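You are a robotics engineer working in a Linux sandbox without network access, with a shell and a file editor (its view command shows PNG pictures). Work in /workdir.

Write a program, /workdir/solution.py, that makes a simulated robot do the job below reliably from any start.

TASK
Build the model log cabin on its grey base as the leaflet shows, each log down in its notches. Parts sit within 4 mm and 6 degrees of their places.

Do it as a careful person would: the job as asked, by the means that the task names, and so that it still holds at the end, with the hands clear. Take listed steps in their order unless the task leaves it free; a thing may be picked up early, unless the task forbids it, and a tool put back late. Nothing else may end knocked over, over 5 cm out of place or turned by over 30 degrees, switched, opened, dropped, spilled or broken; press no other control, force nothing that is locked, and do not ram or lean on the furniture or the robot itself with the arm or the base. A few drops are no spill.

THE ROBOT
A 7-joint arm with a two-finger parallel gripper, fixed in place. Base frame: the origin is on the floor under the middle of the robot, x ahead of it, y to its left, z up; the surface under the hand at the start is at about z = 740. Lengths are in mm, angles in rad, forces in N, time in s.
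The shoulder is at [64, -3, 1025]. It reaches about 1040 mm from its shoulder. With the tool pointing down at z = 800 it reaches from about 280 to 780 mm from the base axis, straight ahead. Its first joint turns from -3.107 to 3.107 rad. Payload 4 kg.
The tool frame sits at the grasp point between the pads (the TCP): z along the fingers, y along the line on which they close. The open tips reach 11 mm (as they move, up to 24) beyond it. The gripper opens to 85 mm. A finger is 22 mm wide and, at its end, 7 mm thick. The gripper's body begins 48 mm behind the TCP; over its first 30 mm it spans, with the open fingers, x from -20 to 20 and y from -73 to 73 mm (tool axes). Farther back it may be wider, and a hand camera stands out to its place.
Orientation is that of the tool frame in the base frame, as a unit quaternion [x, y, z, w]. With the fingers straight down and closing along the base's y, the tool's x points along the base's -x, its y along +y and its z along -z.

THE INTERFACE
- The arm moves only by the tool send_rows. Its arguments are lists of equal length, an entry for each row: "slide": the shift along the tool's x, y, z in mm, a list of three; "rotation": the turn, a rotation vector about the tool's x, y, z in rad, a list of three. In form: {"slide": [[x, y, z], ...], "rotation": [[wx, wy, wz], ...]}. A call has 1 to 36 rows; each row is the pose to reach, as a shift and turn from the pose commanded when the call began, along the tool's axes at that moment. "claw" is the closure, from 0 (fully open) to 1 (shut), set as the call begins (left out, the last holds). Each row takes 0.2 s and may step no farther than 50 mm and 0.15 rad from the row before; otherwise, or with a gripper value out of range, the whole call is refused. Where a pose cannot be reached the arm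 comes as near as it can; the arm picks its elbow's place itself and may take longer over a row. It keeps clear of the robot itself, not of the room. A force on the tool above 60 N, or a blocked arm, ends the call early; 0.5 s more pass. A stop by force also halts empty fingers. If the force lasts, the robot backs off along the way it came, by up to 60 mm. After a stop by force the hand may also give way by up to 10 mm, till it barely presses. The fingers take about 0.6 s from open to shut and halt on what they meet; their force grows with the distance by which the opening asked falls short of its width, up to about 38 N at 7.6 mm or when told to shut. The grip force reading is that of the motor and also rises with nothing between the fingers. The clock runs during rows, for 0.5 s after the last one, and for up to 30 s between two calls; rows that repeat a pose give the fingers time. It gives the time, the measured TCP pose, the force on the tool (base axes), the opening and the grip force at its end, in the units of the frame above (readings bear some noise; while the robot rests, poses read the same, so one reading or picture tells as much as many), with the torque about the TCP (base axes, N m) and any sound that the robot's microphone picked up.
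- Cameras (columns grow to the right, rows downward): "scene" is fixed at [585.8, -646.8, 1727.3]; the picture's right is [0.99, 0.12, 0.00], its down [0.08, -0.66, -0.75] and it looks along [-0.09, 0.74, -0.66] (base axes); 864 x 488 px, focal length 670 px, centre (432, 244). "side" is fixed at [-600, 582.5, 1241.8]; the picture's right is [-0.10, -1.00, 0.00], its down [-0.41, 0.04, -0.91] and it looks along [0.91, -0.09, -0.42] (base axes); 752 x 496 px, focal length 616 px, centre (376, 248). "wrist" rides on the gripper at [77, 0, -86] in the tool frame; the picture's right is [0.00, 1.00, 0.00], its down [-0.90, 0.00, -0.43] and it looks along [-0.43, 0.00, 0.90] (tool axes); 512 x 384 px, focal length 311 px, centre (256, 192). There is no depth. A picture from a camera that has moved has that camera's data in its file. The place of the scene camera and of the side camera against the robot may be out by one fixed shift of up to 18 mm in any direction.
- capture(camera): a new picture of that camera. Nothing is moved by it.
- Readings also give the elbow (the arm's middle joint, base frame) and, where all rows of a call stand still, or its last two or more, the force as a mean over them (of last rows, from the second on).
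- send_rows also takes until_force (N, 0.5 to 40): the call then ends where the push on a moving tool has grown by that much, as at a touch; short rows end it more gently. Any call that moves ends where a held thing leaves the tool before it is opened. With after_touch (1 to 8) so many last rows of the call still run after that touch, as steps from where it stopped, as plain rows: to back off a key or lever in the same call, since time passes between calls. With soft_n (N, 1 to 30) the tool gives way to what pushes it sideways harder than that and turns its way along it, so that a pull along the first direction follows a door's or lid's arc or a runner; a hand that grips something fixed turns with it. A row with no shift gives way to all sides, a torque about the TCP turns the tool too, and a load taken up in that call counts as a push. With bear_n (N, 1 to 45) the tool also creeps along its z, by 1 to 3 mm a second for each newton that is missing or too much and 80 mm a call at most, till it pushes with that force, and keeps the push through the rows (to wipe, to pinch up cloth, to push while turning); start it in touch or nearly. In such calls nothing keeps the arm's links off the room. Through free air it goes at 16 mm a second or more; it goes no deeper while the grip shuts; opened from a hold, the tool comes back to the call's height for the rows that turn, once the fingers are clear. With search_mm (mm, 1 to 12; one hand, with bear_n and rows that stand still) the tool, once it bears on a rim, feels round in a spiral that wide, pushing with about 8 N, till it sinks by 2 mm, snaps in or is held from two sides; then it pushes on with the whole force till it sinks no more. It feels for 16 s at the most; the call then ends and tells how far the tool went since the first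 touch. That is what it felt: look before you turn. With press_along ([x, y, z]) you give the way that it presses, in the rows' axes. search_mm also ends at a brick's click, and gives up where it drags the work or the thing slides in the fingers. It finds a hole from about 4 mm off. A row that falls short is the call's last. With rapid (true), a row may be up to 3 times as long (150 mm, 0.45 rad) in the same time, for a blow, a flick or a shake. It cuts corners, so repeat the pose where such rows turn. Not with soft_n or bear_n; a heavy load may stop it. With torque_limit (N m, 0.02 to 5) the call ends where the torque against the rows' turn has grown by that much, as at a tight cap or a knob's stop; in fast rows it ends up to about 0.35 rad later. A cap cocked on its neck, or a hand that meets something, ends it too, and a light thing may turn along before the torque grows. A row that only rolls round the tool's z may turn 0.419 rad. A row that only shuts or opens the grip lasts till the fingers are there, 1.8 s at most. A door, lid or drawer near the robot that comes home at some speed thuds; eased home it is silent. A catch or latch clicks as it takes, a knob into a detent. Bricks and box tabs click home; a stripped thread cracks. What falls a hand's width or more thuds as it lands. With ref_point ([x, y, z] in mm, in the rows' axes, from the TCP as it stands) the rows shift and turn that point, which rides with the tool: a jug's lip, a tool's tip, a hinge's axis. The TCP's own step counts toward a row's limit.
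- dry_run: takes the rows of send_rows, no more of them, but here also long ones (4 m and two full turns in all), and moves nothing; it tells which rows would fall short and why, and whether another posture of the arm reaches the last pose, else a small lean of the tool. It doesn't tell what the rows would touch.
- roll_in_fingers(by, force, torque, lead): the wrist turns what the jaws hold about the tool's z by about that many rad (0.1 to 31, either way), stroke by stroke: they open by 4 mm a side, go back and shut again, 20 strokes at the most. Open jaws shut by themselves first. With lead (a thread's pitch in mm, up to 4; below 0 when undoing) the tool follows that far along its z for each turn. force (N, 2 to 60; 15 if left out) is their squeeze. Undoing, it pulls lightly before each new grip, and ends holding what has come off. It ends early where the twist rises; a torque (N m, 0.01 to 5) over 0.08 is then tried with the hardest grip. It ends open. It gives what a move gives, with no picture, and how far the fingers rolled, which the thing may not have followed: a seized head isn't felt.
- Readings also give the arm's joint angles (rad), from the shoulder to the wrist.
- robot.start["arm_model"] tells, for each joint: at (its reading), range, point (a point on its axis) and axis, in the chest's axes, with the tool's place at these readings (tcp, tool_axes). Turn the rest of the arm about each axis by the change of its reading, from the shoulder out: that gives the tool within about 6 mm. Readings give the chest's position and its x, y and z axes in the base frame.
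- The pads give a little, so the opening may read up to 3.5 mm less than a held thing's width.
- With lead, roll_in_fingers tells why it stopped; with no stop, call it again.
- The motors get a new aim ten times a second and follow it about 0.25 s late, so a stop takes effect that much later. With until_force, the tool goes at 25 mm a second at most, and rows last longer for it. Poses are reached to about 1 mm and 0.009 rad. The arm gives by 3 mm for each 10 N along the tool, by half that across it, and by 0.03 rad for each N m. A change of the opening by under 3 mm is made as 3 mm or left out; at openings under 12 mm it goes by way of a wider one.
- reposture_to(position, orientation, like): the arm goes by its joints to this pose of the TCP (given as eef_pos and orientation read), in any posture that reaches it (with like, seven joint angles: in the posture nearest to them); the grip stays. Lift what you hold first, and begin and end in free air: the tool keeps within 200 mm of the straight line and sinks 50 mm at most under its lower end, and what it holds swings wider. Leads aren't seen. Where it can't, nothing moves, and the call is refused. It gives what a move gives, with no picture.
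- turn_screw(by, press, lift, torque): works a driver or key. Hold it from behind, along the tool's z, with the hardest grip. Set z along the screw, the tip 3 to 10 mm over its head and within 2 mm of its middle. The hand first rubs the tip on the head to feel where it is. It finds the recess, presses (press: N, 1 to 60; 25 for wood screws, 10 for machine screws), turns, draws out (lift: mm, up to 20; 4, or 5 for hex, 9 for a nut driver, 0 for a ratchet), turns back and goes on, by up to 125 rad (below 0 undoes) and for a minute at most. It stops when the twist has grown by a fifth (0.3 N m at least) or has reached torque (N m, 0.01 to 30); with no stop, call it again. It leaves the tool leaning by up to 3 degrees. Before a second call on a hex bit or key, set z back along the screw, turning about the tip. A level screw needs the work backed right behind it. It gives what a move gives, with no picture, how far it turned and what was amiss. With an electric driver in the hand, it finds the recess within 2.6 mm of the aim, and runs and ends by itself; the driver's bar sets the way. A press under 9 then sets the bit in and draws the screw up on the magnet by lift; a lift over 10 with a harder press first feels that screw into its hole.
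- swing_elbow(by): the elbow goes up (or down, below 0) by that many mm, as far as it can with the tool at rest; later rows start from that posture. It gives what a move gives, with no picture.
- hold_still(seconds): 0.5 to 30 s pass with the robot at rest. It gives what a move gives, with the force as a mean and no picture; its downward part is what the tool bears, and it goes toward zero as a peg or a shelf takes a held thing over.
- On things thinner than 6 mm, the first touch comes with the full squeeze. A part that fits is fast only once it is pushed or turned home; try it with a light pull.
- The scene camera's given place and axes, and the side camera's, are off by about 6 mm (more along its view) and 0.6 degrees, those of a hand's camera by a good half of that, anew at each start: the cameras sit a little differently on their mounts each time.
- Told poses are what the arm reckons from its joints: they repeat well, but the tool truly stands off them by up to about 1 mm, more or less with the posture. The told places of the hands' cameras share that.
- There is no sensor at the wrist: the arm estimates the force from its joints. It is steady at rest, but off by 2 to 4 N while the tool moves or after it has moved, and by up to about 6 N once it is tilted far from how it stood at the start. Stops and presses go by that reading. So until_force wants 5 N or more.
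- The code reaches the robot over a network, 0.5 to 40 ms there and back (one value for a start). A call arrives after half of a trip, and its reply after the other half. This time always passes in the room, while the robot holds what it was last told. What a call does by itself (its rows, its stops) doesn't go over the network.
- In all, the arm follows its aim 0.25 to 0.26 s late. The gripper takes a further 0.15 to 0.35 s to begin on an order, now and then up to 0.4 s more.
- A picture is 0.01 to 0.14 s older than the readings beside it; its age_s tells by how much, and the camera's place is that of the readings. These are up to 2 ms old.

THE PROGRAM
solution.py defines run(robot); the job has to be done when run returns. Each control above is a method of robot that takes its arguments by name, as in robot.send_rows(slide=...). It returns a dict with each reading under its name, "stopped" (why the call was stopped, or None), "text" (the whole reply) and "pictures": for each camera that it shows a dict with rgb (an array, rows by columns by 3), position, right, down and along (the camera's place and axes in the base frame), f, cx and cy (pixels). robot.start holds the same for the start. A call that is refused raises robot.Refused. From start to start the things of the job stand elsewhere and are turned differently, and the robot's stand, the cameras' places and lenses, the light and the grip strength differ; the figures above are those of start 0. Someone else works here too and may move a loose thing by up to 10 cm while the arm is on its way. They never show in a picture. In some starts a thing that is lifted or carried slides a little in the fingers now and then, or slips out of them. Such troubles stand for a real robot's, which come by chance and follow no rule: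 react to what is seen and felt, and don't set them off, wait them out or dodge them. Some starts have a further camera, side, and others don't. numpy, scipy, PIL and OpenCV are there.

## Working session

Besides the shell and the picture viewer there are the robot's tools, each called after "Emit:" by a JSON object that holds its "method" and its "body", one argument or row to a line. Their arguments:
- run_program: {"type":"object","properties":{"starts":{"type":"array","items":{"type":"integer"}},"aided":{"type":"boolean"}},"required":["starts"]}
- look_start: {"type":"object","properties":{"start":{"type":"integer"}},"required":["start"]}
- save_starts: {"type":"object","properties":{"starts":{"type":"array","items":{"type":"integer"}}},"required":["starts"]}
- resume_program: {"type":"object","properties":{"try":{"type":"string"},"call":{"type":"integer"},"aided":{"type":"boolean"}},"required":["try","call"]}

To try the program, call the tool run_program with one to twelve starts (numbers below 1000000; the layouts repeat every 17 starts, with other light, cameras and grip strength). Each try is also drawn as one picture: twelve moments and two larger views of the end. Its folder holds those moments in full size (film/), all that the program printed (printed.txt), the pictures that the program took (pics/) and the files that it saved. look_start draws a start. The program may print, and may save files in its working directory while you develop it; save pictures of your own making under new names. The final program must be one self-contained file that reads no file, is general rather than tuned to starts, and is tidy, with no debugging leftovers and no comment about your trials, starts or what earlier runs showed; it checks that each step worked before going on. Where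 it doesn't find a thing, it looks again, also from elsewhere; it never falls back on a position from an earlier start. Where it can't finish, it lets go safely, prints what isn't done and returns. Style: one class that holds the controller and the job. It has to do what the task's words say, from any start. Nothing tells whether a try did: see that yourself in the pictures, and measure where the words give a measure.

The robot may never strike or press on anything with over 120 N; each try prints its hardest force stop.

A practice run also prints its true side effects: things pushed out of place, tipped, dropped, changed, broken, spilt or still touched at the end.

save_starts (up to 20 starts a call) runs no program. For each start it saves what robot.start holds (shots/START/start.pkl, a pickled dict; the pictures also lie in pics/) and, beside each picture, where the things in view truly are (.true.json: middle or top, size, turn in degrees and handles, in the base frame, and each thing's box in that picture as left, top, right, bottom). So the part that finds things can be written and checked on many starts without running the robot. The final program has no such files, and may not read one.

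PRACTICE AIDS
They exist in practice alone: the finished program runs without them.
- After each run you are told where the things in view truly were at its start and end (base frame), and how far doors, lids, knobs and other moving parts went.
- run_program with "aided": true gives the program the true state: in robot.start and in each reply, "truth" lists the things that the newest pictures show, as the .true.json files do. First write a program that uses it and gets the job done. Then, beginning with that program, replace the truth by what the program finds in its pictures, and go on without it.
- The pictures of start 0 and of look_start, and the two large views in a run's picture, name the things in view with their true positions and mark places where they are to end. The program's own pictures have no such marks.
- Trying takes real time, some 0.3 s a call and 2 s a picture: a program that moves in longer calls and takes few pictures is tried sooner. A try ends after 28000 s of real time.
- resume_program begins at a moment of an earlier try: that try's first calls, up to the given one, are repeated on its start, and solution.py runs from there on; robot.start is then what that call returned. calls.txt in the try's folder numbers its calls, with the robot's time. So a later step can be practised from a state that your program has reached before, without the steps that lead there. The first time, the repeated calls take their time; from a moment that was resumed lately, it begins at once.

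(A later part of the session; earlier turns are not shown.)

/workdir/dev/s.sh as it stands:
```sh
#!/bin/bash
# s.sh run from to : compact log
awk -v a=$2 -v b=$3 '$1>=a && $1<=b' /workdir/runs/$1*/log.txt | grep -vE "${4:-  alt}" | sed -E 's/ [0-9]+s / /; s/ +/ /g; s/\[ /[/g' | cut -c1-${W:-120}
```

Emit:
{"method": "run_program", "body": {
  "starts": [28,11,4],
  "aided": true
}}

```text
start 28: the program ran to its end; ended at 8 s after 2 calls; force stops 0; side effects: none; picture: runs/016_start28/film.png
truly, at the start (base frame, mm): cabin base middle [636.0, 86.0, 752.0], turned -83.0 degrees; cabin door middle [484.0, -55.0, 767.0], turned -101.0 degrees; cross log middle [549.0, 267.0, 751.0], turned 0.0 degrees; cross log middle [494.0, 332.0, 751.0], turned 3.0 degrees; long log middle [376.0, -193.0, 751.0], turned 88.0 degrees; short log middle [541.0, -339.0, 751.0], turned 75.0 degrees; short log middle [802.0, -207.0, 751.0], turned 50.0 degrees; cross log middle [493.0, 395.0, 751.0], turned 0.0 degrees; cross log middle [474.0, 442.0, 751.0], turned -6.0 degrees; long log middle [467.0, -204.0, 751.0], turned -83.0 degrees; short log middle [641.0, -387.0, 751.0], turned 110.0 degrees; short log middle [413.0, -394.0, 751.0], turned 104.0 degrees; cross log middle [465.0, 645.0, 751.0], turned 28.0 degrees; cross log middle [486.0, 530.0, 751.0], turned 25.0 degrees; long log middle [526.0, -150.0, 751.0], turned -90.0 degrees; long log middle [588.0, -183.0, 751.0], turned -93.0 degrees
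truly, at the end (base frame, mm): cabin base middle [636.0, 86.0, 752.0], turned -83.0 degrees; cabin door middle [484.0, -55.0, 767.0], turned -101.0 degrees; cross log middle [549.0, 267.0, 751.0], turned 0.0 degrees; cross log middle [494.0, 332.0, 751.0], turned 3.0 degrees; long log middle [376.0, -193.0, 751.0], turned 88.0 degrees; short log middle [541.0, -339.0, 751.0], turned 75.0 degrees; short log middle [802.0, -207.0, 751.0], turned 50.0 degrees; cross log middle [493.0, 395.0, 751.0], turned 0.0 degrees; cross log middle [474.0, 442.0, 751.0], turned -6.0 degrees; long log middle [467.0, -204.0, 751.0], turned -83.0 degrees; short log middle [641.0, -387.0, 751.0], turned 110.0 degrees; short log middle [413.0, -394.0, 751.0], turned 104.0 degrees; cross log middle [465.0, 645.0, 751.0], turned 28.0 degrees; cross log middle [486.0, 530.0, 751.0], turned 25.0 degrees; long log middle [526.0, -150.0, 751.0], turned -90.0 degrees; long log middle [588.0, -183.0, 751.0], turned -93.0 degrees
[ 0.02  0.27  0.    1.47 -0.    1.41  0.01] 8.4 None [480.0, 9.0, 1070.2] [ 479.9     9.17 1070.  ]  0.011, 0.0, 0.0]
ft_force: [0.3, 0.5, 1.1]
ft_torque: [-0.01, -0.07, 0.2]
opening: 85.2
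gripper_force: 0.1
joint angles: [0.021, 0.265, 0.003, 1.47, -0.002, 1.408, 0.005]
elbow: [169.9, -3.2, 1431.0]
chest position: [0.0, -0.1, 1024.7]
chest axes: [[1.0, 0.0, 0.0], [0.0, 1.0, 0.0], [0.0, 0.0, 1.0]]

start 11: the program ran to its end; ended at 9 s after 2 calls; force stops 0; side effects: none; picture: runs/016_start11/film.png
truly, at the start (base frame, mm): cabin base middle [636.0, 86.0, 752.0], turned -83.0 degrees; cabin door middle [484.0, -55.0, 767.0], turned -101.0 degrees; cross log middle [549.0, 267.0, 751.0], turned 0.0 degrees; cross log middle [494.0, 332.0, 751.0], turned 3.0 degrees; long log middle [376.0, -193.0, 751.0], turned 88.0 degrees; short log middle [541.0, -339.0, 751.0], turned 75.0 degrees; short log middle [802.0, -207.0, 751.0], turned 50.0 degrees; cross log middle [493.0, 395.0, 751.0], turned 0.0 degrees; cross log middle [474.0, 442.0, 751.0], turned -6.0 degrees; long log middle [467.0, -204.0, 751.0], turned -83.0 degrees; short log middle [641.0, -387.0, 751.0], turned 110.0 degrees; short log middle [413.0, -394.0, 751.0], turned 104.0 degrees; cross log middle [465.0, 645.0, 751.0], turned 28.0 degrees; cross log middle [486.0, 530.0, 751.0], turned 25.0 degrees; long log middle [526.0, -150.0, 751.0], turned -90.0 degrees; long log middle [588.0, -183.0, 751.0], turned -93.0 degrees
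truly, at the end (base frame, mm): cabin base middle [636.0, 86.0, 752.0], turned -83.0 degrees; cabin door middle [484.0, -55.0, 767.0], turned -101.0 degrees; cross log middle [549.0, 267.0, 751.0], turned 0.0 degrees; cross log middle [494.0, 332.0, 751.0], turned 3.0 degrees; long log middle [376.0, -193.0, 751.0], turned 88.0 degrees; short log middle [541.0, -339.0, 751.0], turned 75.0 degrees; short log middle [802.0, -207.0, 751.0], turned 50.0 degrees; cross log middle [493.0, 395.0, 751.0], turned 0.0 degrees; cross log middle [474.0, 442.0, 751.0], turned -6.0 degrees; long log middle [467.0, -204.0, 751.0], turned -83.0 degrees; short log middle [641.0, -387.0, 751.0], turned 110.0 degrees; short log middle [413.0, -394.0, 751.0], turned 104.0 degrees; cross log middle [465.0, 645.0, 751.0], turned 28.0 degrees; cross log middle [486.0, 530.0, 751.0], turned 25.0 degrees; long log middle [526.0, -150.0, 751.0], turned -90.0 degrees; long log middle [588.0, -183.0, 751.0], turned -93.0 degrees
[-0.02  0.27 -0.05  1.47  0.01  1.41 -0.01] 8.8 None [480.2, 7.6, 1069.7] [ 479.93    7.37 1070.  ] .001, 0.001]
ft_force: [-0.1, -1.4, 0.6]
ft_torque: [0.21, 0.02, -0.23]
opening: 85.3
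gripper_force: 0.2
joint angles: [-0.021, 0.267, -0.049, 1.468, 0.014, 1.408, -0.009]
elbow: [171.0, -8.0, 1430.9]
chest position: [0.0, -0.1, 1024.7]
chest axes: [[1.0, 0.0, 0.0], [0.0, 1.0, 0.0], [0.0, 0.0, 1.0]]

start 4: the program ran to its end; ended at 10 s after 2 calls; force stops 0; side effects: none; picture: runs/016_start4/film.png
truly, at the start (base frame, mm): cabin base middle [724.0, 124.0, 752.0], turned 95.0 degrees; cabin door middle [551.0, 136.0, 767.0], turned -121.0 degrees; cross log middle [504.0, 276.0, 751.0], turned -3.0 degrees; cross log middle [582.0, 340.0, 751.0], turned -172.0 degrees; long log middle [451.0, -186.0, 751.0], turned -91.0 degrees; short log middle [455.0, -351.0, 751.0], turned 111.0 degrees; short log middle [566.0, -411.0, 751.0], turned -147.0 degrees; cross log middle [568.0, 417.0, 751.0], turned 22.0 degrees; cross log middle [579.0, 620.0, 751.0], turned -175.0 degrees; long log middle [526.0, -186.0, 751.0], turned -85.0 degrees; short log middle [750.0, -283.0, 751.0], turned -130.0 degrees; short log middle [558.0, -334.0, 751.0], turned 1.0 degrees; cross log middle [488.0, 495.0, 751.0], turned 2.0 degrees; cross log middle [640.0, 562.0, 751.0], turned -2.0 degrees; long log middle [600.0, -161.0, 751.0], turned -87.0 degrees; long log middle [667.0, -372.0, 751.0], turned 88.0 degrees
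truly, at the end (base frame, mm): cabin base middle [724.0, 124.0, 752.0], turned 95.0 degrees; cabin door middle [551.0, 136.0, 767.0], turned -121.0 degrees; cross log middle [504.0, 276.0, 751.0], turned -3.0 degrees; cross log middle [582.0, 340.0, 751.0], turned -172.0 degrees; long log middle [451.0, -186.0, 751.0], turned -91.0 degrees; short log middle [455.0, -351.0, 751.0], turned 111.0 degrees; short log middle [566.0, -411.0, 751.0], turned -147.0 degrees; cross log middle [568.0, 417.0, 751.0], turned 22.0 degrees; cross log middle [579.0, 620.0, 751.0], turned -175.0 degrees; long log middle [526.0, -186.0, 751.0], turned -85.0 degrees; short log middle [750.0, -283.0, 751.0], turned -130.0 degrees; short log middle [558.0, -334.0, 751.0], turned 1.0 degrees; cross log middle [488.0, 495.0, 751.0], turned 2.0 degrees; cross log middle [640.0, 562.0, 751.0], turned -2.0 degrees; long log middle [600.0, -161.0, 751.0], turned -87.0 degrees; long log middle [667.0, -372.0, 751.0], turned 88.0 degrees
[-0.03  0.26  0.04  1.47 -0.01  1.41  0.01] 10.2 None [479.3, -23.1, 1070.1] [ 479.4   -22.52 1070.  ] 0.029, 0.0, 0.0]
ft_force: [0.4, 0.1, -0.1]
ft_torque: [-0.07, 0.22, 0.0]
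opening: 85.2
gripper_force: 0.1
joint angles: [-0.028, 0.264, 0.042, 1.471, -0.01, 1.407, 0.01]
elbow: [169.0, -7.9, 1431.0]
chest position: [-0.0, -0.0, 1024.7]
chest axes: [[1.0, 0.0, 0.0], [0.0, 1.0, 0.0], [0.0, 0.0, 1.0]]
```

```bash
cd /workdir && W=170 dev/s.sh 015_start30 395 470 | head -60; cat src/b_parts.py
```

```text
397 cabin [0. 0. 0. 0. 0. -0.] 0.0 0.0
397 sits roof 0.62 [0.02 -0.27 -0.01 -0.1 0.01 -0.02] 0.18
397 grip chimney True 0.42 0.0 32
398 elbow 1310.1 1328.0 1332.52 0.28 None
404 send None err [-0.05 -0.25 0.05 0.12 -0.05 -0.1 ] F [-0.8, -0.3, -0.4] open 22.0
406 held 0.8 [0.1 0.38 0.13 -0.01 -0.05 -0.01]
408 held 0.76 [0.24 -0.39 0.46 1.09 -0.39 -0.07]
408 cabin [0.62 0.7 -0.47 -0.03 0. -0.02] 0.0 0.0
410 held 0.79 [0.11 -0.52 0.52 1. -0.18 -0.03]
410 cabin [0.02 -0.12 -0.56 -0.03 -0.02 -0.01] 0.0 0.0
412 held 0.57 [-0.06 -0. 0.01 -0. 0.04 0. ]
412 down 0.0 0.0 -0.17 -0.69 -0.41
415 cabin [-0.02 0.26 -0.68 -0.03 -0.01 0.01] 0.0 0.0
415 sits chimney 0.57 [-0.16 -3.01 -1.03 -4.76 0.44 0.42] 2.09
415 FORGET chimney [481.32 428. 911.11]
423 SEARCH 4 ['chimney']
423 tried chimney 0.1 0.09 0.09 0.07 0.06 0.06 0.06 0.05
423 searched ['chimney']


# ---------------------------------------------------------------- the kit

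BROWN, GREEN, GREY, COOL, ODD, PALE, ANY = range(7)


def chamfered(y, z, cut):
    """A rectangular section with its corners cut off."""
    return [(s * a, t * b) for a, b in ((y, z - cut), (y - cut, z)) for s in (1, -1) for t in (1, -1)]


def log_pieces(start, end, notches, half=False):
    """The pieces of a log along x, notched from above and below."""
    xs = [start] + [x + s * 12.5 for x in notches for s in (-1, 1)] + [end]
    sections = [chamfered(11, 11, 4.8), list(itertools.product((-11, 11), (-5.5, 5.5)))]
    if half:
        sections = [[p for p in section if p[1] > 0] + [(11, 0), (-11, 0)] for section in sections]
    return [bar(xs[i:i + 2], sections[i % 2]) for i in range(len(xs) - 1)]


def base_pieces():
    pieces = [box((-111.7, 111.7), (-99.7, 87.7), (0, 13.8)), box((-26, 26), (-92, -68), (13.8, 19))]
    for y, sill in ((48, (-96, 96, (-70, 70))), (-48, (-96, -23.5, (-70,))), (-48, (23.5, 96, (70,)))):
        pieces += [piece + (0, y, 14) for piece in log_pieces(*sill, half=True)]
    return pieces + [box((-22, 22), (-48 + s * 7, -48 + s * 15), (13.8, 22.7)) for s in (1, -1)]


def gable_pieces():
    outline = (74, 11), (74, 11.7), (7.2, 11), (7.2, 50.6)
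    slopes = [np.array([(s * x, y, z) for x, z in outline for y in (-6, 6)]) for s in (1, -1)]
    return log_pieces(-74, 74, (-48, 48)) + slopes + [box((-7.2, 7.2), (-6, 6), (11, 36.5))]


def roof_pieces():
    slopes = [bar((-104, 104), [(0, 49), (0, 54), (s * 85.5, 0), (s * 85.5, 4.6)]) for s in (1, -1)]
    ridge = [box((s * 12.5, s * 104), (-7, 7), (50, 68)) for s in (1, -1)]
    return slopes + ridge + [box((-12.2, 12.2), (-12.2, 12.2), (49, 55.7)), box((-3, 3), (-3, 3), (55, 67))]


def door_pieces():
    return [np.vstack([box((-22, 22), (-6, 6), (-25.7, 25.7)), box((-20.7, 20.7), (-4.7, 4.7), (-27, 27))])]


def leaflet_pieces():
    return [bar((-208.5, 208.5), [(0, 0), (3, 0), (139, 269), (142, 269)]), box((-208.5, 208.5), (3, 190), (0, 2))]


def both_ways(*values):
    return sorted({s * value for value in values for s in (1, -1)}, key=abs)


def rest(width, xs, at, low, turn=turned(), cost=0.0, roll=0.0, sway=0.0, shallow=(0, 4)):
    """A way in which a part lies stably, `turn` away from upright, and how it is held from above then.

    It is `width` thick between the fingers, and held at one of `xs` and the height `at`, with the tips no lower
    than `low`. Closing fingers right it by up to `roll`; let go, it rights itself by up to `sway`.
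    """
    return Record(width=width, xs=xs, at=at, low=low, turn=turn, cost=cost, roll=roll, sway=sway, shallow=shallow)


def kind_of(pieces, count, colour, least, alike=(turned(),), rests=(), paint=ANY, twins=(turned(),), lead=0, slack=0.08):
    """least: the score from which a part counts as seen. paint: the colours that its pieces account for.

    The turns `alike` leave it the same, the turns `twins` nearly so. It meets its seat `lead` above its place,
    and may be let go there rolled by `slack`.
    """
    return Record(pieces=pieces, count=count, colour=colour, least=least, alike=np.array(alike), rests=rests,
                  paint=np.resize(paint, len(pieces)), twins=np.array(twins), lead=lead, slack=slack)


def kind_of_log(half, notches, count, xs):
    rests = [rest(22, xs, 0, -8.5, roll=0.42, sway=0.4), rest(22, xs, 0, -8.5, turned(PI / 2), 8, shallow=(0, 4, 10))]
    rests += [rest(24, xs, 0, -4, turned(s * PI / 4), 4, shallow=(0, 3)) for s in (1, -1)]
    alike, ends = (OVER, HALF_TURN[:1]) if len(notches) == 2 else (OVER[::2], HALF_TURN)
    return kind_of(log_pieces(-half, half, notches), count, BROWN, 0.24, alike, rests, BROWN,
                   [way.turn @ end for way in rests for end in ends], 5.5, 0.16)


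HALF_TURN = [turned(), turned(z=PI)]
OVER = [A @ B for B in (turned(), turned(PI)) for A in HALF_TURN]
KINDS = {
    'base': kind_of(base_pieces(), 1, GREY, 0.1, paint=[GREY] * 2 + [BROWN] * 11 + [ANY] * 2),
    'leaflet': kind_of(leaflet_pieces(), 1, COOL, 0.05),
    'roof': kind_of(roof_pieces(), 1, GREEN, 0.18, HALF_TURN,
                    [rest(14, both_ways(26, 36), 63, 53, roll=0.42, sway=0.08)], [GREEN] * 2 + [ANY] * 4, lead=8),
    'gable': kind_of(gable_pieces(), 2, BROWN, 0.24, HALF_TURN,
                     [rest(12, both_ways(0, 14), 29, 16, roll=0.42, sway=0.08),
                      rest(61, (0,), 0, -4.5, pose((0, 19.5, 0), (PI / 2, 0, 0)), 8, shallow=(0, 2))], BROWN, lead=5.5),
    'long log': kind_of_log(96, (-70, 70), 4, both_ways(0, 20, 40)),
    'cross log': kind_of_log(74, (-48, 48), 6, both_ways(0, 11, 22)),
    'short log': kind_of_log(36.5, (10.5,), 4, (-14, -9)),
    'beam': kind_of([bar((-96, 96), chamfered(6, 6, 1.7))], 1, PALE, 0.125,
                    [A @ turned(k * PI / 2) for k in range(4) for A in HALF_TURN],
                    [rest(12, both_ways(0, 20, 40), 1, -3.7, roll=0.42, sway=0.4)], lead=13),
    'door': kind_of(door_pieces(), 1, COOL, 0.12, OVER,
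                    [rest(12, (0,), 15, 2, roll=0.42), rest(12, both_ways(12), 10, -3, turned(y=PI / 2), 8),
                     rest(44, both_ways(12), 0, -4.5, turned(z=PI / 2) @ turned(PI / 2), 8, shallow=(0,))], lead=9),
    'chimney': kind_of([box((-10.9, 10.9), (-10.9, 10.9), (-20, 20))], 1, ODD, 0.18,
                       [turned(z=k * PI / 2) @ A for A in OVER[::2] for k in range(4)],
                       [rest(22, (0,), 11, 0, roll=0.42, sway=0.16),
                        rest(22, both_ways(8), 0, -8.5, turned(y=PI / 2), 8)], lead=12.5, slack=0),
}


def leaflet_slots():
    """The places on the base, whose door side is -y, in the order of the leaflet's steps."""
    def across(kind, z):
        return [(kind, flat(x, 0, z, PI / 2)) for x in (-70, 70)]

    def walls(z):
        return [('short log', flat(-59.5, -48, z, PI)), ('short log', flat(59.5, -48, z)), ('long log', flat(0, 48, z))]

    steps = [[('door', flat(0, -48, 41))], across('cross log', 25), walls(36), across('cross log', 47), walls(58),
             across('cross log', 69), [('long log', flat(0, y, 80)) for y in (-48, 48)], across('gable', 91),
             [('beam', flat(0, 0, 134))], [('roof', flat(0, 0, 97.6))], [('chimney', flat(0, 0, 173.3))]]
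    return [Record(kind=kind, place=place, step=n, part=None, meant=place, tries=0)
            for n, step in enumerate(steps, 1) for kind, place in step]


@lru_cache(maxsize=None)
def shape_of(kind):
    return solid(KINDS[kind].pieces, 12.0 if kind == 'leaflet' else 4.0)


@lru_cache(maxsize=None)
def cloud_of(kind):
    """Points that fill a part."""
    shape = shape_of(kind)
    grid = box(*(np.linspace(low, high, int((high - low) / 3) + 2)
                 for low, high in zip(shape.corners.min(0), shape.corners.max(0))))
    return grid[depth(shape, grid) > -0.3]


def thing(kind, T):
    """A part at a pose. `place` is its pose on the base once it is built in; `votes` weigh its `twins`."""
    return Record(kind=kind, shape=shape_of(kind), T=T, place=None, twins=np.eye(4)[None], votes=np.zeros(1))


def resting(kind, T, level):
    """The pose T, raised or lowered till the part touches the level."""
    return flat(0, 0, level - apply(T, shape_of(kind).corners)[:, 2].min()) @ T


def play(kind, length):
    """A twist in a part's frame by which its corners move about so far."""
    size = np.ptp(shape_of(kind).corners, axis=0) / 2
    return np.r_[[length] * 3, np.minimum(0.06 * length, length / norm(size * (1 - np.eye(3))))]


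# ---------------------------------------------------------------- the hand

UPPER_ARM, FOREARM, HAND, SPAN = 420.8, 314.4, 309.5, 728.0
OPENINGS = (0, 8.8, 12.4, 17.2, 21.2, 25.2, 29.2, 34.4, 42.4, 51.2, 68.4, 85.2)
CLAWS = (1, 0.9, 0.85, 0.8, 0.75, 0.7, 0.65, 0.6, 0.5, 0.4, 0.2, 0)
TILTS = both_ways(0, 0.1, 0.2, 0.32, 0.45, 0.6, 0.8)
DOWN = turned(PI)
MOUNT = pose((76.8, 0, -86.1), (0, -0.4448, 0)) @ turned(z=PI / 2)


def finger_tip(opening):
    """How far the finger tips reach beyond the TCP."""
    return np.sqrt(57.5 ** 2 - (opening / 2 - 5.5) ** 2) - 34


@lru_cache(maxsize=None)
def hand_shape(opening, grow=0.0):
    """The fingers, their links and the gripper's body; unless grown, also the camera and the wrist."""
    tip, pieces = finger_tip(opening), []
    for s in (1, -1):
        def level(x, out, z):
            return box((-x - grow, x + grow), (s * (opening / 2 - grow), s * (opening / 2 + out + grow)), (z,))
        pieces += [np.vstack([level(11, 7, tip + grow), level(11, 7, tip - 38)]),
                   np.vstack([level(7, 11, tip - 6.5), level(7, 13.5, tip - 12), level(9, 31, tip - 47)]),
                   np.vstack([level(19.5, 14, tip - 39), box((-19.5, 19.5), (s * 8, s * 22), (-75,))]),
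                   np.vstack([level(14, 31, tip - 46), box((-14, 14), (s * 10, s * 70), (-70,))])]
    pieces += [box((-20, 20), (-25, 25), (-48, -70)), box((-20, 20), (-70, 70), (-70, -100))]
    if not grow:
        pieces += [box((-60, 97), (-45, 45), (-84, -170)), box((-45, 45), (-45, 45), (-170, -330))]
    return solid(pieces, 8.0)


def lowest(shape, T):
    """The height of a solid's lowest point, for one pose or many."""
    return (T[..., 2, :3] @ shape.corners.T).min(-1) + T[..., 2, 3]


def too_flat(T):
    """Infinite for tool poses that lean too far to work near a table."""
    return np.where(T[..., 2, 2] < -0.65, 0, np.inf)


@lru_cache(maxsize=None)
def table_poses(kind):
    """The poses in which a part may be let go on a table at height 0, and what speaks against each."""
    found = [(resting(kind, turned(roll) @ way.turn @ A, 0), way.cost + 4 * abs(roll))
             for way in KINDS[kind].rests for roll in both_ways(*np.arange(0, way.sway + 0.01, 0.08))
             for A in KINDS[kind].alike]
    return [np.array(column) for column in zip(*found)]


def lay_down(kind, held, width):
    """The best pose in which a grip can leave a part on a table at height 0, and what speaks against it."""
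    poses, costs = table_poses(kind)
    lifts = np.maximum(-1.5 - lowest(hand_shape(width + 5), poses @ held), 0)
    costs = costs + 0.7 * lifts + too_flat(poses @ held)
    return flat(0, 0, lifts[costs.argmin()]) @ poses[costs.argmin()], costs.min()


@lru_cache(maxsize=None)
def grips(kind):
    """Ways to hold a part: the tool's pose in its frame while taking it and once held, and their costs."""
    found = []
    for way in KINDS[kind].rests:
        tips = box((-9.5, 9.5), (-way.width / 2 - 11, way.width / 2 + 11), (0,))
        for x, pitch, roll, flip, shallow in itertools.product(
                way.xs, np.linspace(-0.8, 0.8, 17), both_ways(*np.arange(0, way.roll + 0.01, 0.06)), (0, PI), way.shallow):
            centre = pose((x, 0, way.at))
            take = centre @ turned(roll) @ turned(y=pitch) @ turned(z=flip) @ DOWN
            beyond = (way.low + shallow - 2 * abs(roll) - apply(take, tips)[:, 2].min()) / take[2, 2]
            if beyond > (-6 if way.cost else -0.5):
                take = take @ pose((0, 0, beyond - finger_tip(way.width)))
                held = inv(way.turn) @ centre @ turned(-roll) @ inv(centre) @ take
                cost = 1.5 * abs(pitch) + 8 * abs(roll) + 0.1 * shallow + abs(abs(x) - abs(way.xs[0])) / 40
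                found.append((inv(way.turn) @ take, held, way.width, cost, lay_down(kind, held, way.width)[1]))
    return Record(**dict(zip(('take', 'held', 'width', 'cost', 'aside'), map(np.array, zip(*found)))))
```

```bash
cd /workdir/dev && python rp.py 015_start30 1.3 408 410 412 415 417 419
```

```text
(no output)
```

View /workdir/tmp/o.png

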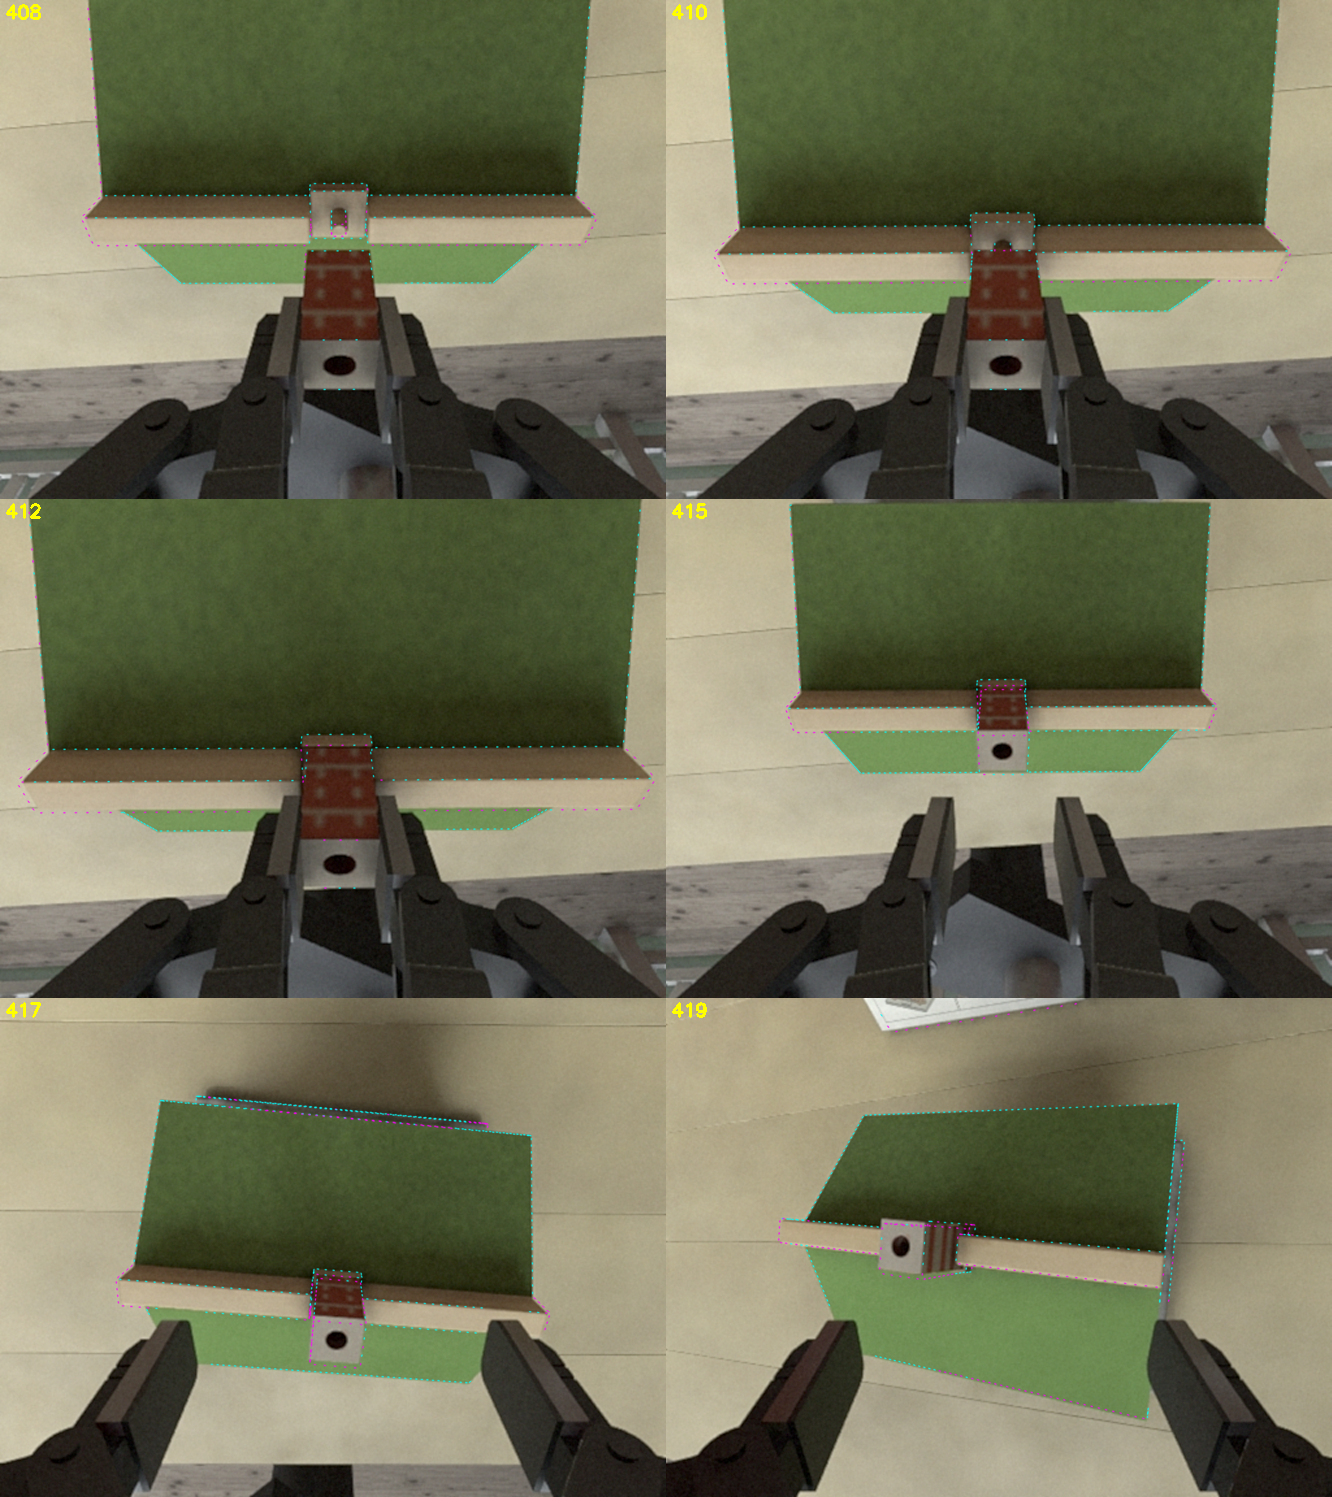

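```bash
cd /workdir && cat src/c_vision.py
```

```text
# ---------------------------------------------------------------- pictures

def told_pose(picture):
    axes = np.column_stack([picture['right'], picture['down'], picture['along']])
    return pose(picture['position'], Rotation.from_matrix(axes).as_rotvec())


def make_view(picture, opening, mount, lens):
    """A wrist picture as brightness and two tints, with the poses of the camera and the tool."""
    told = told_pose(picture) @ mount
    tones = np.log(cv2.GaussianBlur(np.asarray(picture['rgb'], np.float32), (0, 0), 0.6) + 10)
    red, green, blue = cv2.split(tones)
    view = Record(told=told, f=picture['f'], centre=np.array([picture['cx'], picture['cy']]) - 0.5,
                  image=cv2.merge([(red + green + blue) / 3, 2.5 * (red - green), 1.5 * (green - blue)]),
                  hand=Record(shape=hand_shape(round(opening), 2.0), T=told @ inv(MOUNT)))
    set_lens(view, lens)
    return view


def set_lens(view, lens):
    """Puts a view's camera at its true seat, and marks where the fingers leave the view open."""
    view.eye, view.open = view.told @ lens, np.ones(view.image.shape[:2], np.uint8)
    for piece in view.hand.shape.pieces[:8]:
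        outline = project(view, apply(inv(MOUNT @ lens), piece))
        cv2.fillConvexPoly(view.open, cv2.convexHull(outline.astype(np.int32)), 0)


def project(view, points):
    """Pixels of points that are given in the camera's frame."""
    return view.f * points[..., :2] / np.maximum(points[..., 2:], 1.0) + view.centre


def table_tint(views):
    """The commonest yellowish tint in the pictures."""
    tints = np.vstack([view.image[::4, ::4, 1:][view.open[::4, ::4] > 0] for view in views])
    tints = tints[tints[:, 1] > np.percentile(tints[:, 1], 50)]
    tint = np.median(tints, axis=0)
    for width in (0.3, 0.2, 0.1, 0.1):
        tint = tints[norm(tints - tint) < width].mean(0)
    return tint


def colours(view, tint):
    """For each pixel, how much it is of each colour; the last layer tells where the hand leaves the view open."""
    image = cv2.GaussianBlur(view.image, (0, 0), 0.8)
    light, tints = image[..., 0], image[..., 1:] - tint.astype(np.float32)
    for width in (0.3, 0.2):
        plain = ramp(-norm(tints), -width, -width / 2) * view.open
        tints -= cv2.blur(tints * plain[..., None], (91, 91)) / (cv2.blur(plain, (91, 91)) + 0.05)[..., None]
    red, yellow = cv2.split(tints)
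    brown = ramp(red, 0.25, 0.55) * ramp(yellow, -0.45, -0.25)
    green = ramp(-red, 0.25, 0.55) * ramp(yellow, -0.3, -0.1)
    cool = ramp(-yellow, 0.12, 0.3) * ramp(-red, -0.7, -0.4)
    plain = ramp(-np.abs(red - 0.05), -0.35, -0.2) * ramp(yellow, -0.3, -0.15)
    wide = np.ones((int(7000 / max(view.eye[2, 3] - TABLE, 150)),) * 2)
    around = cv2.dilate(cv2.erode(cv2.blur(light, (5, 5)) * (plain > 0.3), wide), wide, iterations=3)
    pale = plain * ramp(light - around, -0.01, 0.08) * (around > 0)
    layers = [brown, green, cool * ramp(red, -1.0, -0.7), cool, ramp(norm(tints), 0.08, 0.22), pale, np.ones_like(light)]
    return np.dstack(layers).astype(np.float32) * view.open[..., None]


def silhouette(view, parts, colour=None):
    """Where the parts lie in a view, or only their pieces of one colour."""
    mask = np.zeros(view.open.shape, np.uint8)
    for part in parts:
        A = inv(view.eye) @ part.T
        for piece, paint in zip(part.shape.pieces, KINDS[part.kind].paint):
            seen = apply(A, piece)
            if colour in (None, paint) and seen[:, 2].min() > 10:
                cv2.fillConvexPoly(mask, cv2.convexHull((8 * project(view, seen)).astype(np.int32)), 1, shift=3)
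    return mask


def unexplained(view, known):
    """The pixels that are in open view and that no known thing accounts for."""
    explained = np.zeros_like(view.open)
    for colour in {paint for part in known for paint in KINDS[part.kind].paint}:
        explained |= cv2.dilate(silhouette(view, known, colour), np.ones((3, 3))) & (view.colours[..., colour] > 0.1)
    return view.open > cv2.dilate(explained, np.ones((3, 3)))


def make_plan(views, known, level):
    """A grid over what the views show, with the heights of the known things and the colours that they leave."""
    eyes = np.array([view.eye[:2, 3] for view in views])
    plan = Record(views=views, colours=[view.colours * unexplained(view, known)[..., None] for view in views],
                  corner=eyes.min(0) - 420, step=2.0, level=level, size=np.ptp(eyes, axis=0).astype(int) // 2 + 420)
    relief = np.zeros(plan.size[::-1], np.float32)
    for part in known:
        if part.kind != 'leaflet':
            points = apply(part.T, cloud_of(part.kind))
            cells = np.clip(((points[:, :2] - plan.corner) / plan.step).round().astype(int), 0, plan.size - 1)
            np.maximum.at(relief, (cells[:, 1], cells[:, 0]), points[:, 2] - level)
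    plan.relief = cv2.morphologyEx(relief, cv2.MORPH_CLOSE, np.ones((3, 3)))
    return plan


def plan_view(plan, colour, height):
    """Where on a level plane the views show a colour (1), another one (-1) or nothing (0)."""
    plane = np.array([[plan.step, 0, plan.corner[0]], [0, plan.step, plan.corner[1]],
                      [0, 0, plan.level + height], [0, 0, 1]])
    total = 0
    for view, layers in zip(plan.views, plan.colours):
        optics = np.array([[view.f, 0, view.centre[0]], [0, view.f, view.centre[1]], [0, 0, 1]])
        total = total + cv2.warpPerspective(layers[..., [colour, ANY]].copy(), optics @ inv(view.eye)[:3] @ plane,
                                            plan.size.tolist(), flags=cv2.INTER_LINEAR | cv2.WARP_INVERSE_MAP)
    return (2 * total[..., 0] - total[..., 1]) / (total[..., 1] + 0.7)


def probes(kind, lying):
    """Points (x, y, z, colour, weight) that tell a part at rest by its colour, on it and round it."""
    shape, colour = shape_of(kind), KINDS[kind].colour
    if kind == 'leaflet':
        groups = [(box(np.arange(-200, 201, 25), [y], [2 * y]), colour, 1 / 3) for y in (10, 20, 30)]
        groups += [(box([s * 225], (10,), (20,)), colour, -0.2) for s in (1, -1)]
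        groups += [(box(np.arange(-200, 201, 25), (-10,), (0,)), colour, -0.6)]
    else:
        low, high = (f(apply(lying, shape.corners), axis=0) for f in (np.min, np.max))
        inset = np.minimum(4, (high - low) / 3)
        xs, ys = (np.linspace(low[i] + inset[i], high[i] - inset[i], int(np.clip((high - low)[i] / 8, 3, 9)))
                  for i in (0, 1))
        columns = box(xs, ys, np.arange(high[2], 0, -1.0) - 0.5).reshape(len(xs) * len(ys), -1, 3)
        inside = depth(shape, apply(inv(lying), columns)) > 0
        tops = columns[np.arange(len(columns)), inside.argmax(1)][inside.any(1)]
        z = [tops[:, 2].min()]
        groups = [(np.vstack([tops, tops * (1, 1, 0.5)]) if colour == ODD else tops, colour, 1.0)]
        for i, s in itertools.product((0, 1), (0, 1)):
            out = [(low[i] - 4, high[i] + 4)[s]]
            side = box(xs, out, z) if i else box(out, ys, z)
            groups += [(side, colour, -0.3)] + [(side, ODD, -0.1)] * (colour == PALE)
    return np.vstack([np.c_[points, np.full((len(points), 2), (c, w / len(points)))] for points, c, w in groups])


def settle(kind, lying, yaw, plan, cells):
    """How a part would come to lie on the known things if dropped over each cell: tilts, and lifts for each."""
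    under = apply(lying, shape_of(kind).wire)
    centre, slim = under.mean(0), np.ptp(under[:, 1]) < 30
    under = under[under[:, 2] <= centre[2]]
    under = under[np.argsort(under[:, 0])[::1 + len(under) // 40]]
    pitches = both_ways(0, 0.08, 0.16, 0.26, 0.38, 0.52, 0.7, 0.9)
    turns = [turned(z=yaw) @ turned(roll, pitch) for pitch in pitches
             for roll in ((0,) if slim else both_ways(0, 0.2, 0.45, 0.75)) if not roll or pitch in pitches[::2]]
    lifts = []
    for turn in turns:
        points = apply(turn, under).astype(np.float32)
        offsets = (points[:, :2] / plan.step).round().astype(int) @ (1, plan.size[0])
        lifts.append((plan.relief.take(cells + offsets[:, None], mode='clip') - points[:, 2:]).max(0))
    heights = np.array(lifts) + [[apply(turn, centre)[2]] for turn in turns]
    return turns, np.where(heights < heights.min(0) + 2.5, lifts, np.nan)


def candidates(kind, turn, plan, outline, most, fallen):
    """The poses within an outline at which the colours in a plan suit a part best, standing or as it has fallen."""
    lying = resting(kind, turn, 0)
    points = probes(kind, lying)
    size = np.ptp(points[:, :2], axis=0)
    shades, shade = np.unique(points[:, 3].astype(int), return_inverse=True)
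    layers = int((points[:, 2].max() + fallen * (plan.relief.max() + 30)) / 8) + 2
    maps = np.array([plan_view(plan, colour, 8 * layer) for colour in shades for layer in range(layers)])
    area = np.zeros(maps[0].shape, np.uint8)
    cv2.fillConvexPoly(area, ((outline - plan.corner) / plan.step).astype(np.int32), 1)
    stride = int(np.clip(size.min() / 14, 1 + fallen, 3))
    likely = cv2.dilate(maps[shade[0] * layers:][:layers].max(0), np.ones((stride * 3,) * 2)) > 0.05
    seeds = np.argwhere((likely & (cv2.erode(area, np.ones((9, 9))) > 0))[::stride, ::stride])[:, ::-1] * stride
    cells = seeds @ (1, plan.size[0])
    period = PI if any(apart(turn @ A @ inv(turn), turned(z=PI))[1] < 0.1 for A in KINDS[kind].alike) else 2 * PI
    yaws = np.arange(0, period, min(0.2, 1.5 * stride * plan.step / norm(points[:, :2]).max()))
    scores, poses = np.zeros((len(yaws), len(seeds))), np.zeros((len(yaws), len(seeds), 2), np.float32)
    settled = []
    for i, yaw in enumerate(yaws):
        turns, lifts = settle(kind, lying, yaw, plan, cells) if fallen else ([turned(z=yaw)], np.zeros((1, len(cells))))
        settled.append(turns)
        for k, lift in enumerate(lifts):
            use, moved = np.flatnonzero(np.isfinite(lift)), apply(turns[k], points[:, :3])
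            layer = np.clip((moved[:, 2] + (lift[use, None] if fallen else 0)) / 8 + 0.5, 0, layers - 1).astype(int)
            offsets = (moved[:, :2] / plan.step).round().astype(int) @ (1, plan.size[0])
            score = maps.take(cells[use, None] + offsets + (shade * layers + layer) * maps[0].size, mode='clip')
            score = score @ points[:, 4].astype(np.float32)
            better = use[score > scores[i, use]]
            scores[i, use] = np.maximum(scores[i, use], score)
            poses[i, better] = np.c_[np.full(len(better), k), lift[better]]
    found = []
    while len(found) < most and scores.size and scores.max() > 0.1:
        i, j = np.unravel_index(scores.argmax(), scores.shape)
        k, lift = poses[i, j]
        found.append(flat(*(plan.corner + seeds[j] * plan.step), plan.level + lift) @ settled[i][int(k)] @ lying)
        along, across = apply(turned(z=-yaws[i]), np.c_[seeds - seeds[j], seeds[:, 0]] * plan.step).T[:2]
        near = (0.1, 0.25, 0.2) if fallen else (0.4, 0.5, 0.8)
        scores[np.ix_(np.abs(wrap(yaws - yaws[i], period)) < near[2],
                      (np.abs(along) < near[0] * size[0]) & (np.abs(across) < near[1] * size[1]))] = 0
    return found


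# ---------------------------------------------------------------- edges

def visible_edges(view, part, others):
    """Points on a part's edges that a view should show, and how their pixels follow a shift of the points."""
    shape, A = part.shape, inv(view.eye) @ part.T
    seen = apply(A, shape.points)
    pixel = project(view, seen)
    index = np.flatnonzero((seen[:, 2] > 20) & (np.abs(pixel - view.centre) < view.centre - 4).all(1))
    if not any(other is view.hand for other in others):
        index = index[view.open[pixel[index, 1].astype(int), pixel[index, 0].astype(int)] > 0]
    eye, ray = view.eye[:3, 3], part.T[:3, 3] - view.eye[:3, 3]
    for other in [part] + [x for x in others if x is not part]:
        off = other.T[:3, 3] - eye
        if len(index) and norm(off - ray * np.clip(off @ ray / (ray @ ray), 0, 1)) < shape.radius + other.shape.radius:
            into = inv(other.T)
            index = index[~hidden(other.shape, apply(into, eye), apply(into @ part.T, shape.points[index]))]
    seen, pixel = seen[index], pixel[index]
    tangent = project(view, seen + shape.along[index] @ A[:3, :3].T) - pixel
    length = norm(tangent) + 1e-9
    tangent /= length[:, None]
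    normal = np.c_[-tangent[:, 1], tangent[:, 0]]
    sides = ((project(view, seen[:, None] + shape.sides[index] @ A[:3, :3].T) - pixel[:, None]) * normal[:, None]).sum(2)
    outline = sides[:, 0] * sides[:, 1] > 0
    keep = (length > 0.3 * view.f / seen[:, 2]) & (outline | (np.abs(sides).min(1) > 2.5))
    rate = np.c_[normal, -(normal * seen[:, :2]).sum(1) / seen[:, 2]] * view.f / seen[:, 2:]
    return Record(view=view, pixel=pixel[keep], tangent=tangent[keep], normal=normal[keep], outline=outline[keep],
                  point=apply(view.eye, seen[keep]), rate=rate[keep] @ view.eye[:3, :3].T)


def all_edges(views, parts, others):
    found = [visible_edges(view, part, others) for view in views for part in parts]
    return [edges for edges in found if len(edges.pixel)]


def jacobian(edges, frame):
    """Pixels across the edges for each unit of a twist that is given in a frame."""
    rate = edges.rate @ frame[:3, :3]
    return np.c_[rate, np.cross(apply(inv(frame), edges.point), rate)]


def strength(edges, reach):
    """How strong an edge of the right direction is, from 0 to 1, at half pixels across each point."""
    offsets = np.arange(-reach - 1, reach + 1.01, 0.5)
    across = edges.pixel[:, None] + edges.normal[:, None] * offsets[:, None]
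    before, at, after = (cv2.remap(edges.view.image, (across + k * edges.tangent[:, None]).astype(np.float32), None,
                                   cv2.INTER_LINEAR, borderMode=cv2.BORDER_REPLICATE) for k in (-1.5, 0, 1.5))
    mean = (before + at + after) / 3
    step = norm(mean[:, 4:] - mean[:, :-4])
    clean = np.maximum(step - norm((after - before)[:, 2:-2]) * 2 / 3, 0)
    return step, clean / (clean + 0.15)


def nearest_edge(edges, reach):
    """The offset in pixels from each point to the likeliest edge in the picture, and that edge's strength."""
    step, power = strength(edges, reach + 0.5)
    a, b, c = step[:, :-2], step[:, 1:-1], step[:, 2:]
    offsets = np.arange(-reach, reach + 0.01, 0.5)
    power = np.where((b >= a) & (b > c), power[:, 1:-1], 0)
    best = np.arange(len(power)), (power * np.exp(-0.5 * (offsets / (0.6 * reach)) ** 2)).argmax(1)
    return offsets[best[1]] + 0.25 * (a - c)[best] / np.minimum((a - 2 * b + c)[best], -1e-6), power[best]


def shift(parts, frame, change):
    """Moves parts together by a twist that is given in a frame."""
    motion = frame @ untwist(change) @ inv(frame)
    for part in parts:
        part.T = motion @ part.T


def best_change(found, jacobians, spread):
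    """The twist within about the spread that lays most points on edges, by a search that narrows."""
    J = np.vstack(jacobians).astype(np.float32)
    reach = int(np.clip(2.5 * np.percentile(norm(J * spread), 90), 3, 45))
    power = np.vstack([strength(edges, reach)[1] * (1 + edges.outline[:, None]) for edges in found])
    power = cv2.GaussianBlur(power.astype(np.float32), (7, 1), 1.2)
    power = np.pad(np.maximum(power - power.mean(1, keepdims=True), 0), ((0, 0), (1, 1)))
    rate = np.abs(J[:, :3]) / norm(J[:, :3])[:, None]
    weight = (rate ** 2 / ((rate ** 2).sum(0) + 8) ** 0.7).sum(1)
    random = np.random.default_rng(0)
    use = random.permutation(len(J))[:500]
    J, power, weight = J[use], power[use], weight[use]
    best = np.zeros((1, 6))
    for scale, keep in ((1, 40), (0.4, 20), (0.15, 8), (0.06, 1)):
        tries = np.vstack([best, np.repeat(best, 1200 // len(best), 0) + random.normal(size=(1200, 6)) * spread * scale])
        column = np.clip(2 * (tries.astype(np.float32) @ J.T + reach) + 1.5, 0, power.shape[1] - 1).astype(int)
        score = power[np.arange(len(J)), column] @ weight
        best = tries[np.argsort(-score * (1 - 0.01 * ((tries / np.maximum(spread, 1e-9)) ** 2).sum(1)))[:keep]]
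    return best[0]


def normal_equations(edges, J, reach):
    offset, power = nearest_edge(edges, reach)
    weight = 0.5 * power * (power > 0.15) / (1 + (4 * offset / reach) ** 2) ** 2
    return J.T @ (J * weight[:, None]), J.T @ (weight * offset)


def fit(views, parts, others, spread, frame=None, rounds=1):
    """Moves parts as one body onto their edges in the views. The spread is a twist in the frame (or the first part's)."""
    frame = parts[0].T if frame is None else frame
    spread, start, H = np.maximum(spread, 1e-6), parts[0].T, np.zeros((6, 6))
    for reach in [0] * rounds + [3] + [2] * 6:
        found = all_edges(views, parts, others)
        if not found:
            break
        jacobians = [jacobian(edges, frame) for edges in found]
        if reach:
            H, b = (sum(x) for x in zip(*(normal_equations(e, J, reach) for e, J in zip(found, jacobians))))
            so_far = twist(inv(frame) @ parts[0].T @ inv(start) @ frame)
            change = np.linalg.solve(H + np.diag(spread ** -2), b - so_far / spread ** 2)
            shift(parts, frame, 1.3 * change)
            if reach == 2 and norm(change * (1, 1, 1, 80, 80, 80)) < 0.05:
                break
        else:
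            shift(parts, frame, best_change(found, jacobians, spread))
    return H


def refit(views, parts, others, narrow, wide, frame):
    """Fits parts close to where they are thought to be, or farther off where the edges clearly say so."""
    start, results = [part.T for part in parts], []
    for spread, rounds, bonus in ((narrow, 0, 0.06), (wide, 2, 0)):
        for part, T in zip(parts, start):
            part.T = T
        fit(views, parts, others, np.array(spread), frame, rounds)
        results.append((evidence(views, parts, others, 0.25 - bonus), [part.T for part in parts]))
    for part, T in zip(parts, max(results, key=lambda result: result[0])[1]):
        part.T = T


def agreement(views, part, others):
    """How well a part lies on edges in the views, lengthwise and crosswise, and how much of it they show."""
    hits, total = np.zeros(3), np.zeros(3)
    for edges in all_edges(views, [part], others):
        offset, power = nearest_edge(edges, 2)
        rate = edges.rate @ part.T[:3, :3]
        weight = (rate / norm(rate)[:, None]) ** 4 * (1 + edges.outline[:, None])
        hits += (power * np.exp(-0.5 * (offset / 0.9) ** 2)) @ weight
        total += weight.sum(0)
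    share = total / (total + 6)
    return np.exp(share @ np.log(hits / (total + 1e-9) + 0.02) / (share.sum() + 1e-9)) * (total.sum() > 0), total.sum()


def evidence(views, parts, others, usual=0.25):
    """How much of the parts' edges the views show, beyond what is usual by chance."""
    total = 0.0
    for edges in all_edges(views, parts, others):
        offset, power = nearest_edge(edges, 2)
        total += (power * np.exp(-0.5 * (offset / 0.9) ** 2) - usual).sum()
    return total


def colour_shares(views, part, others):
    """How much of the part's colour the views show inside its silhouette, and how much round it."""
    sums, cross = np.zeros((2, 2)), np.ones((3, 3))
    near = [x for x in others if norm(x.T[:2, 3] - part.T[:2, 3]) < part.shape.radius + x.shape.radius + 50]
    for view in views:
        mask = silhouette(view, [part])
        if mask.any():
            free, colour = unexplained(view, near), view.colours[..., KINDS[part.kind].colour]
            inner = cv2.erode(mask, cross) > 0
            outer = cv2.dilate(mask, cross, iterations=5) > cv2.dilate(mask, cross)
            sums += [(colour[area & free].sum(), (area & free).sum()) for area in (inner, outer)]
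    return (sums[:, 0] + 0.5 * 20) / (sums[:, 1] + 20)


def contrast(views, part, others):
    return np.subtract(*colour_shares(views, part, others))


def calibrate(views, base, lens):
    """The camera's true seat against its told one, from several views of the base; moves the base to suit."""
    sights = []
    for view in views:
        seen = thing('base', base.T)
        H = fit([view], [seen], [], np.array([5, 5, 6, 0.015, 0.015, 0.015]), rounds=2)
        score, shown = agreement([view], seen, [])
        if shown > 150:
            wobble = np.diag([0.3, 0.3, 0.3, 0.001, 0.001, 0.001]) ** 2
            weight = np.linalg.cholesky(inv(inv(H + 1e-6 * np.eye(6)) + wobble)).T
            sights.append((view.told, inv(view.eye) @ seen.T, weight))
    level = flat(*base.T[:2, 3], TABLE, yaw_of(base.T))
    prior = np.array([4, 4, 12, 0.01, 0.01, 0.01, 30, 30, 0.7, 0.001, 0.001, 0.2])

    def misfit(x):
        return np.concatenate([weight @ twist(inv(told @ untwist(x[:6]) @ seen) @ level @ untwist(x[6:]))
                               for told, seen, weight in sights] + [x / prior])

    x = least_squares(misfit, np.r_[twist(lens), np.zeros(6)], x_scale=prior, loss='cauchy', f_scale=2.5).x
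    base.T = flat(*(level @ untwist(x[6:]))[:3, 3], yaw_of(level) + x[11])
    return untwist(x[:6])
```

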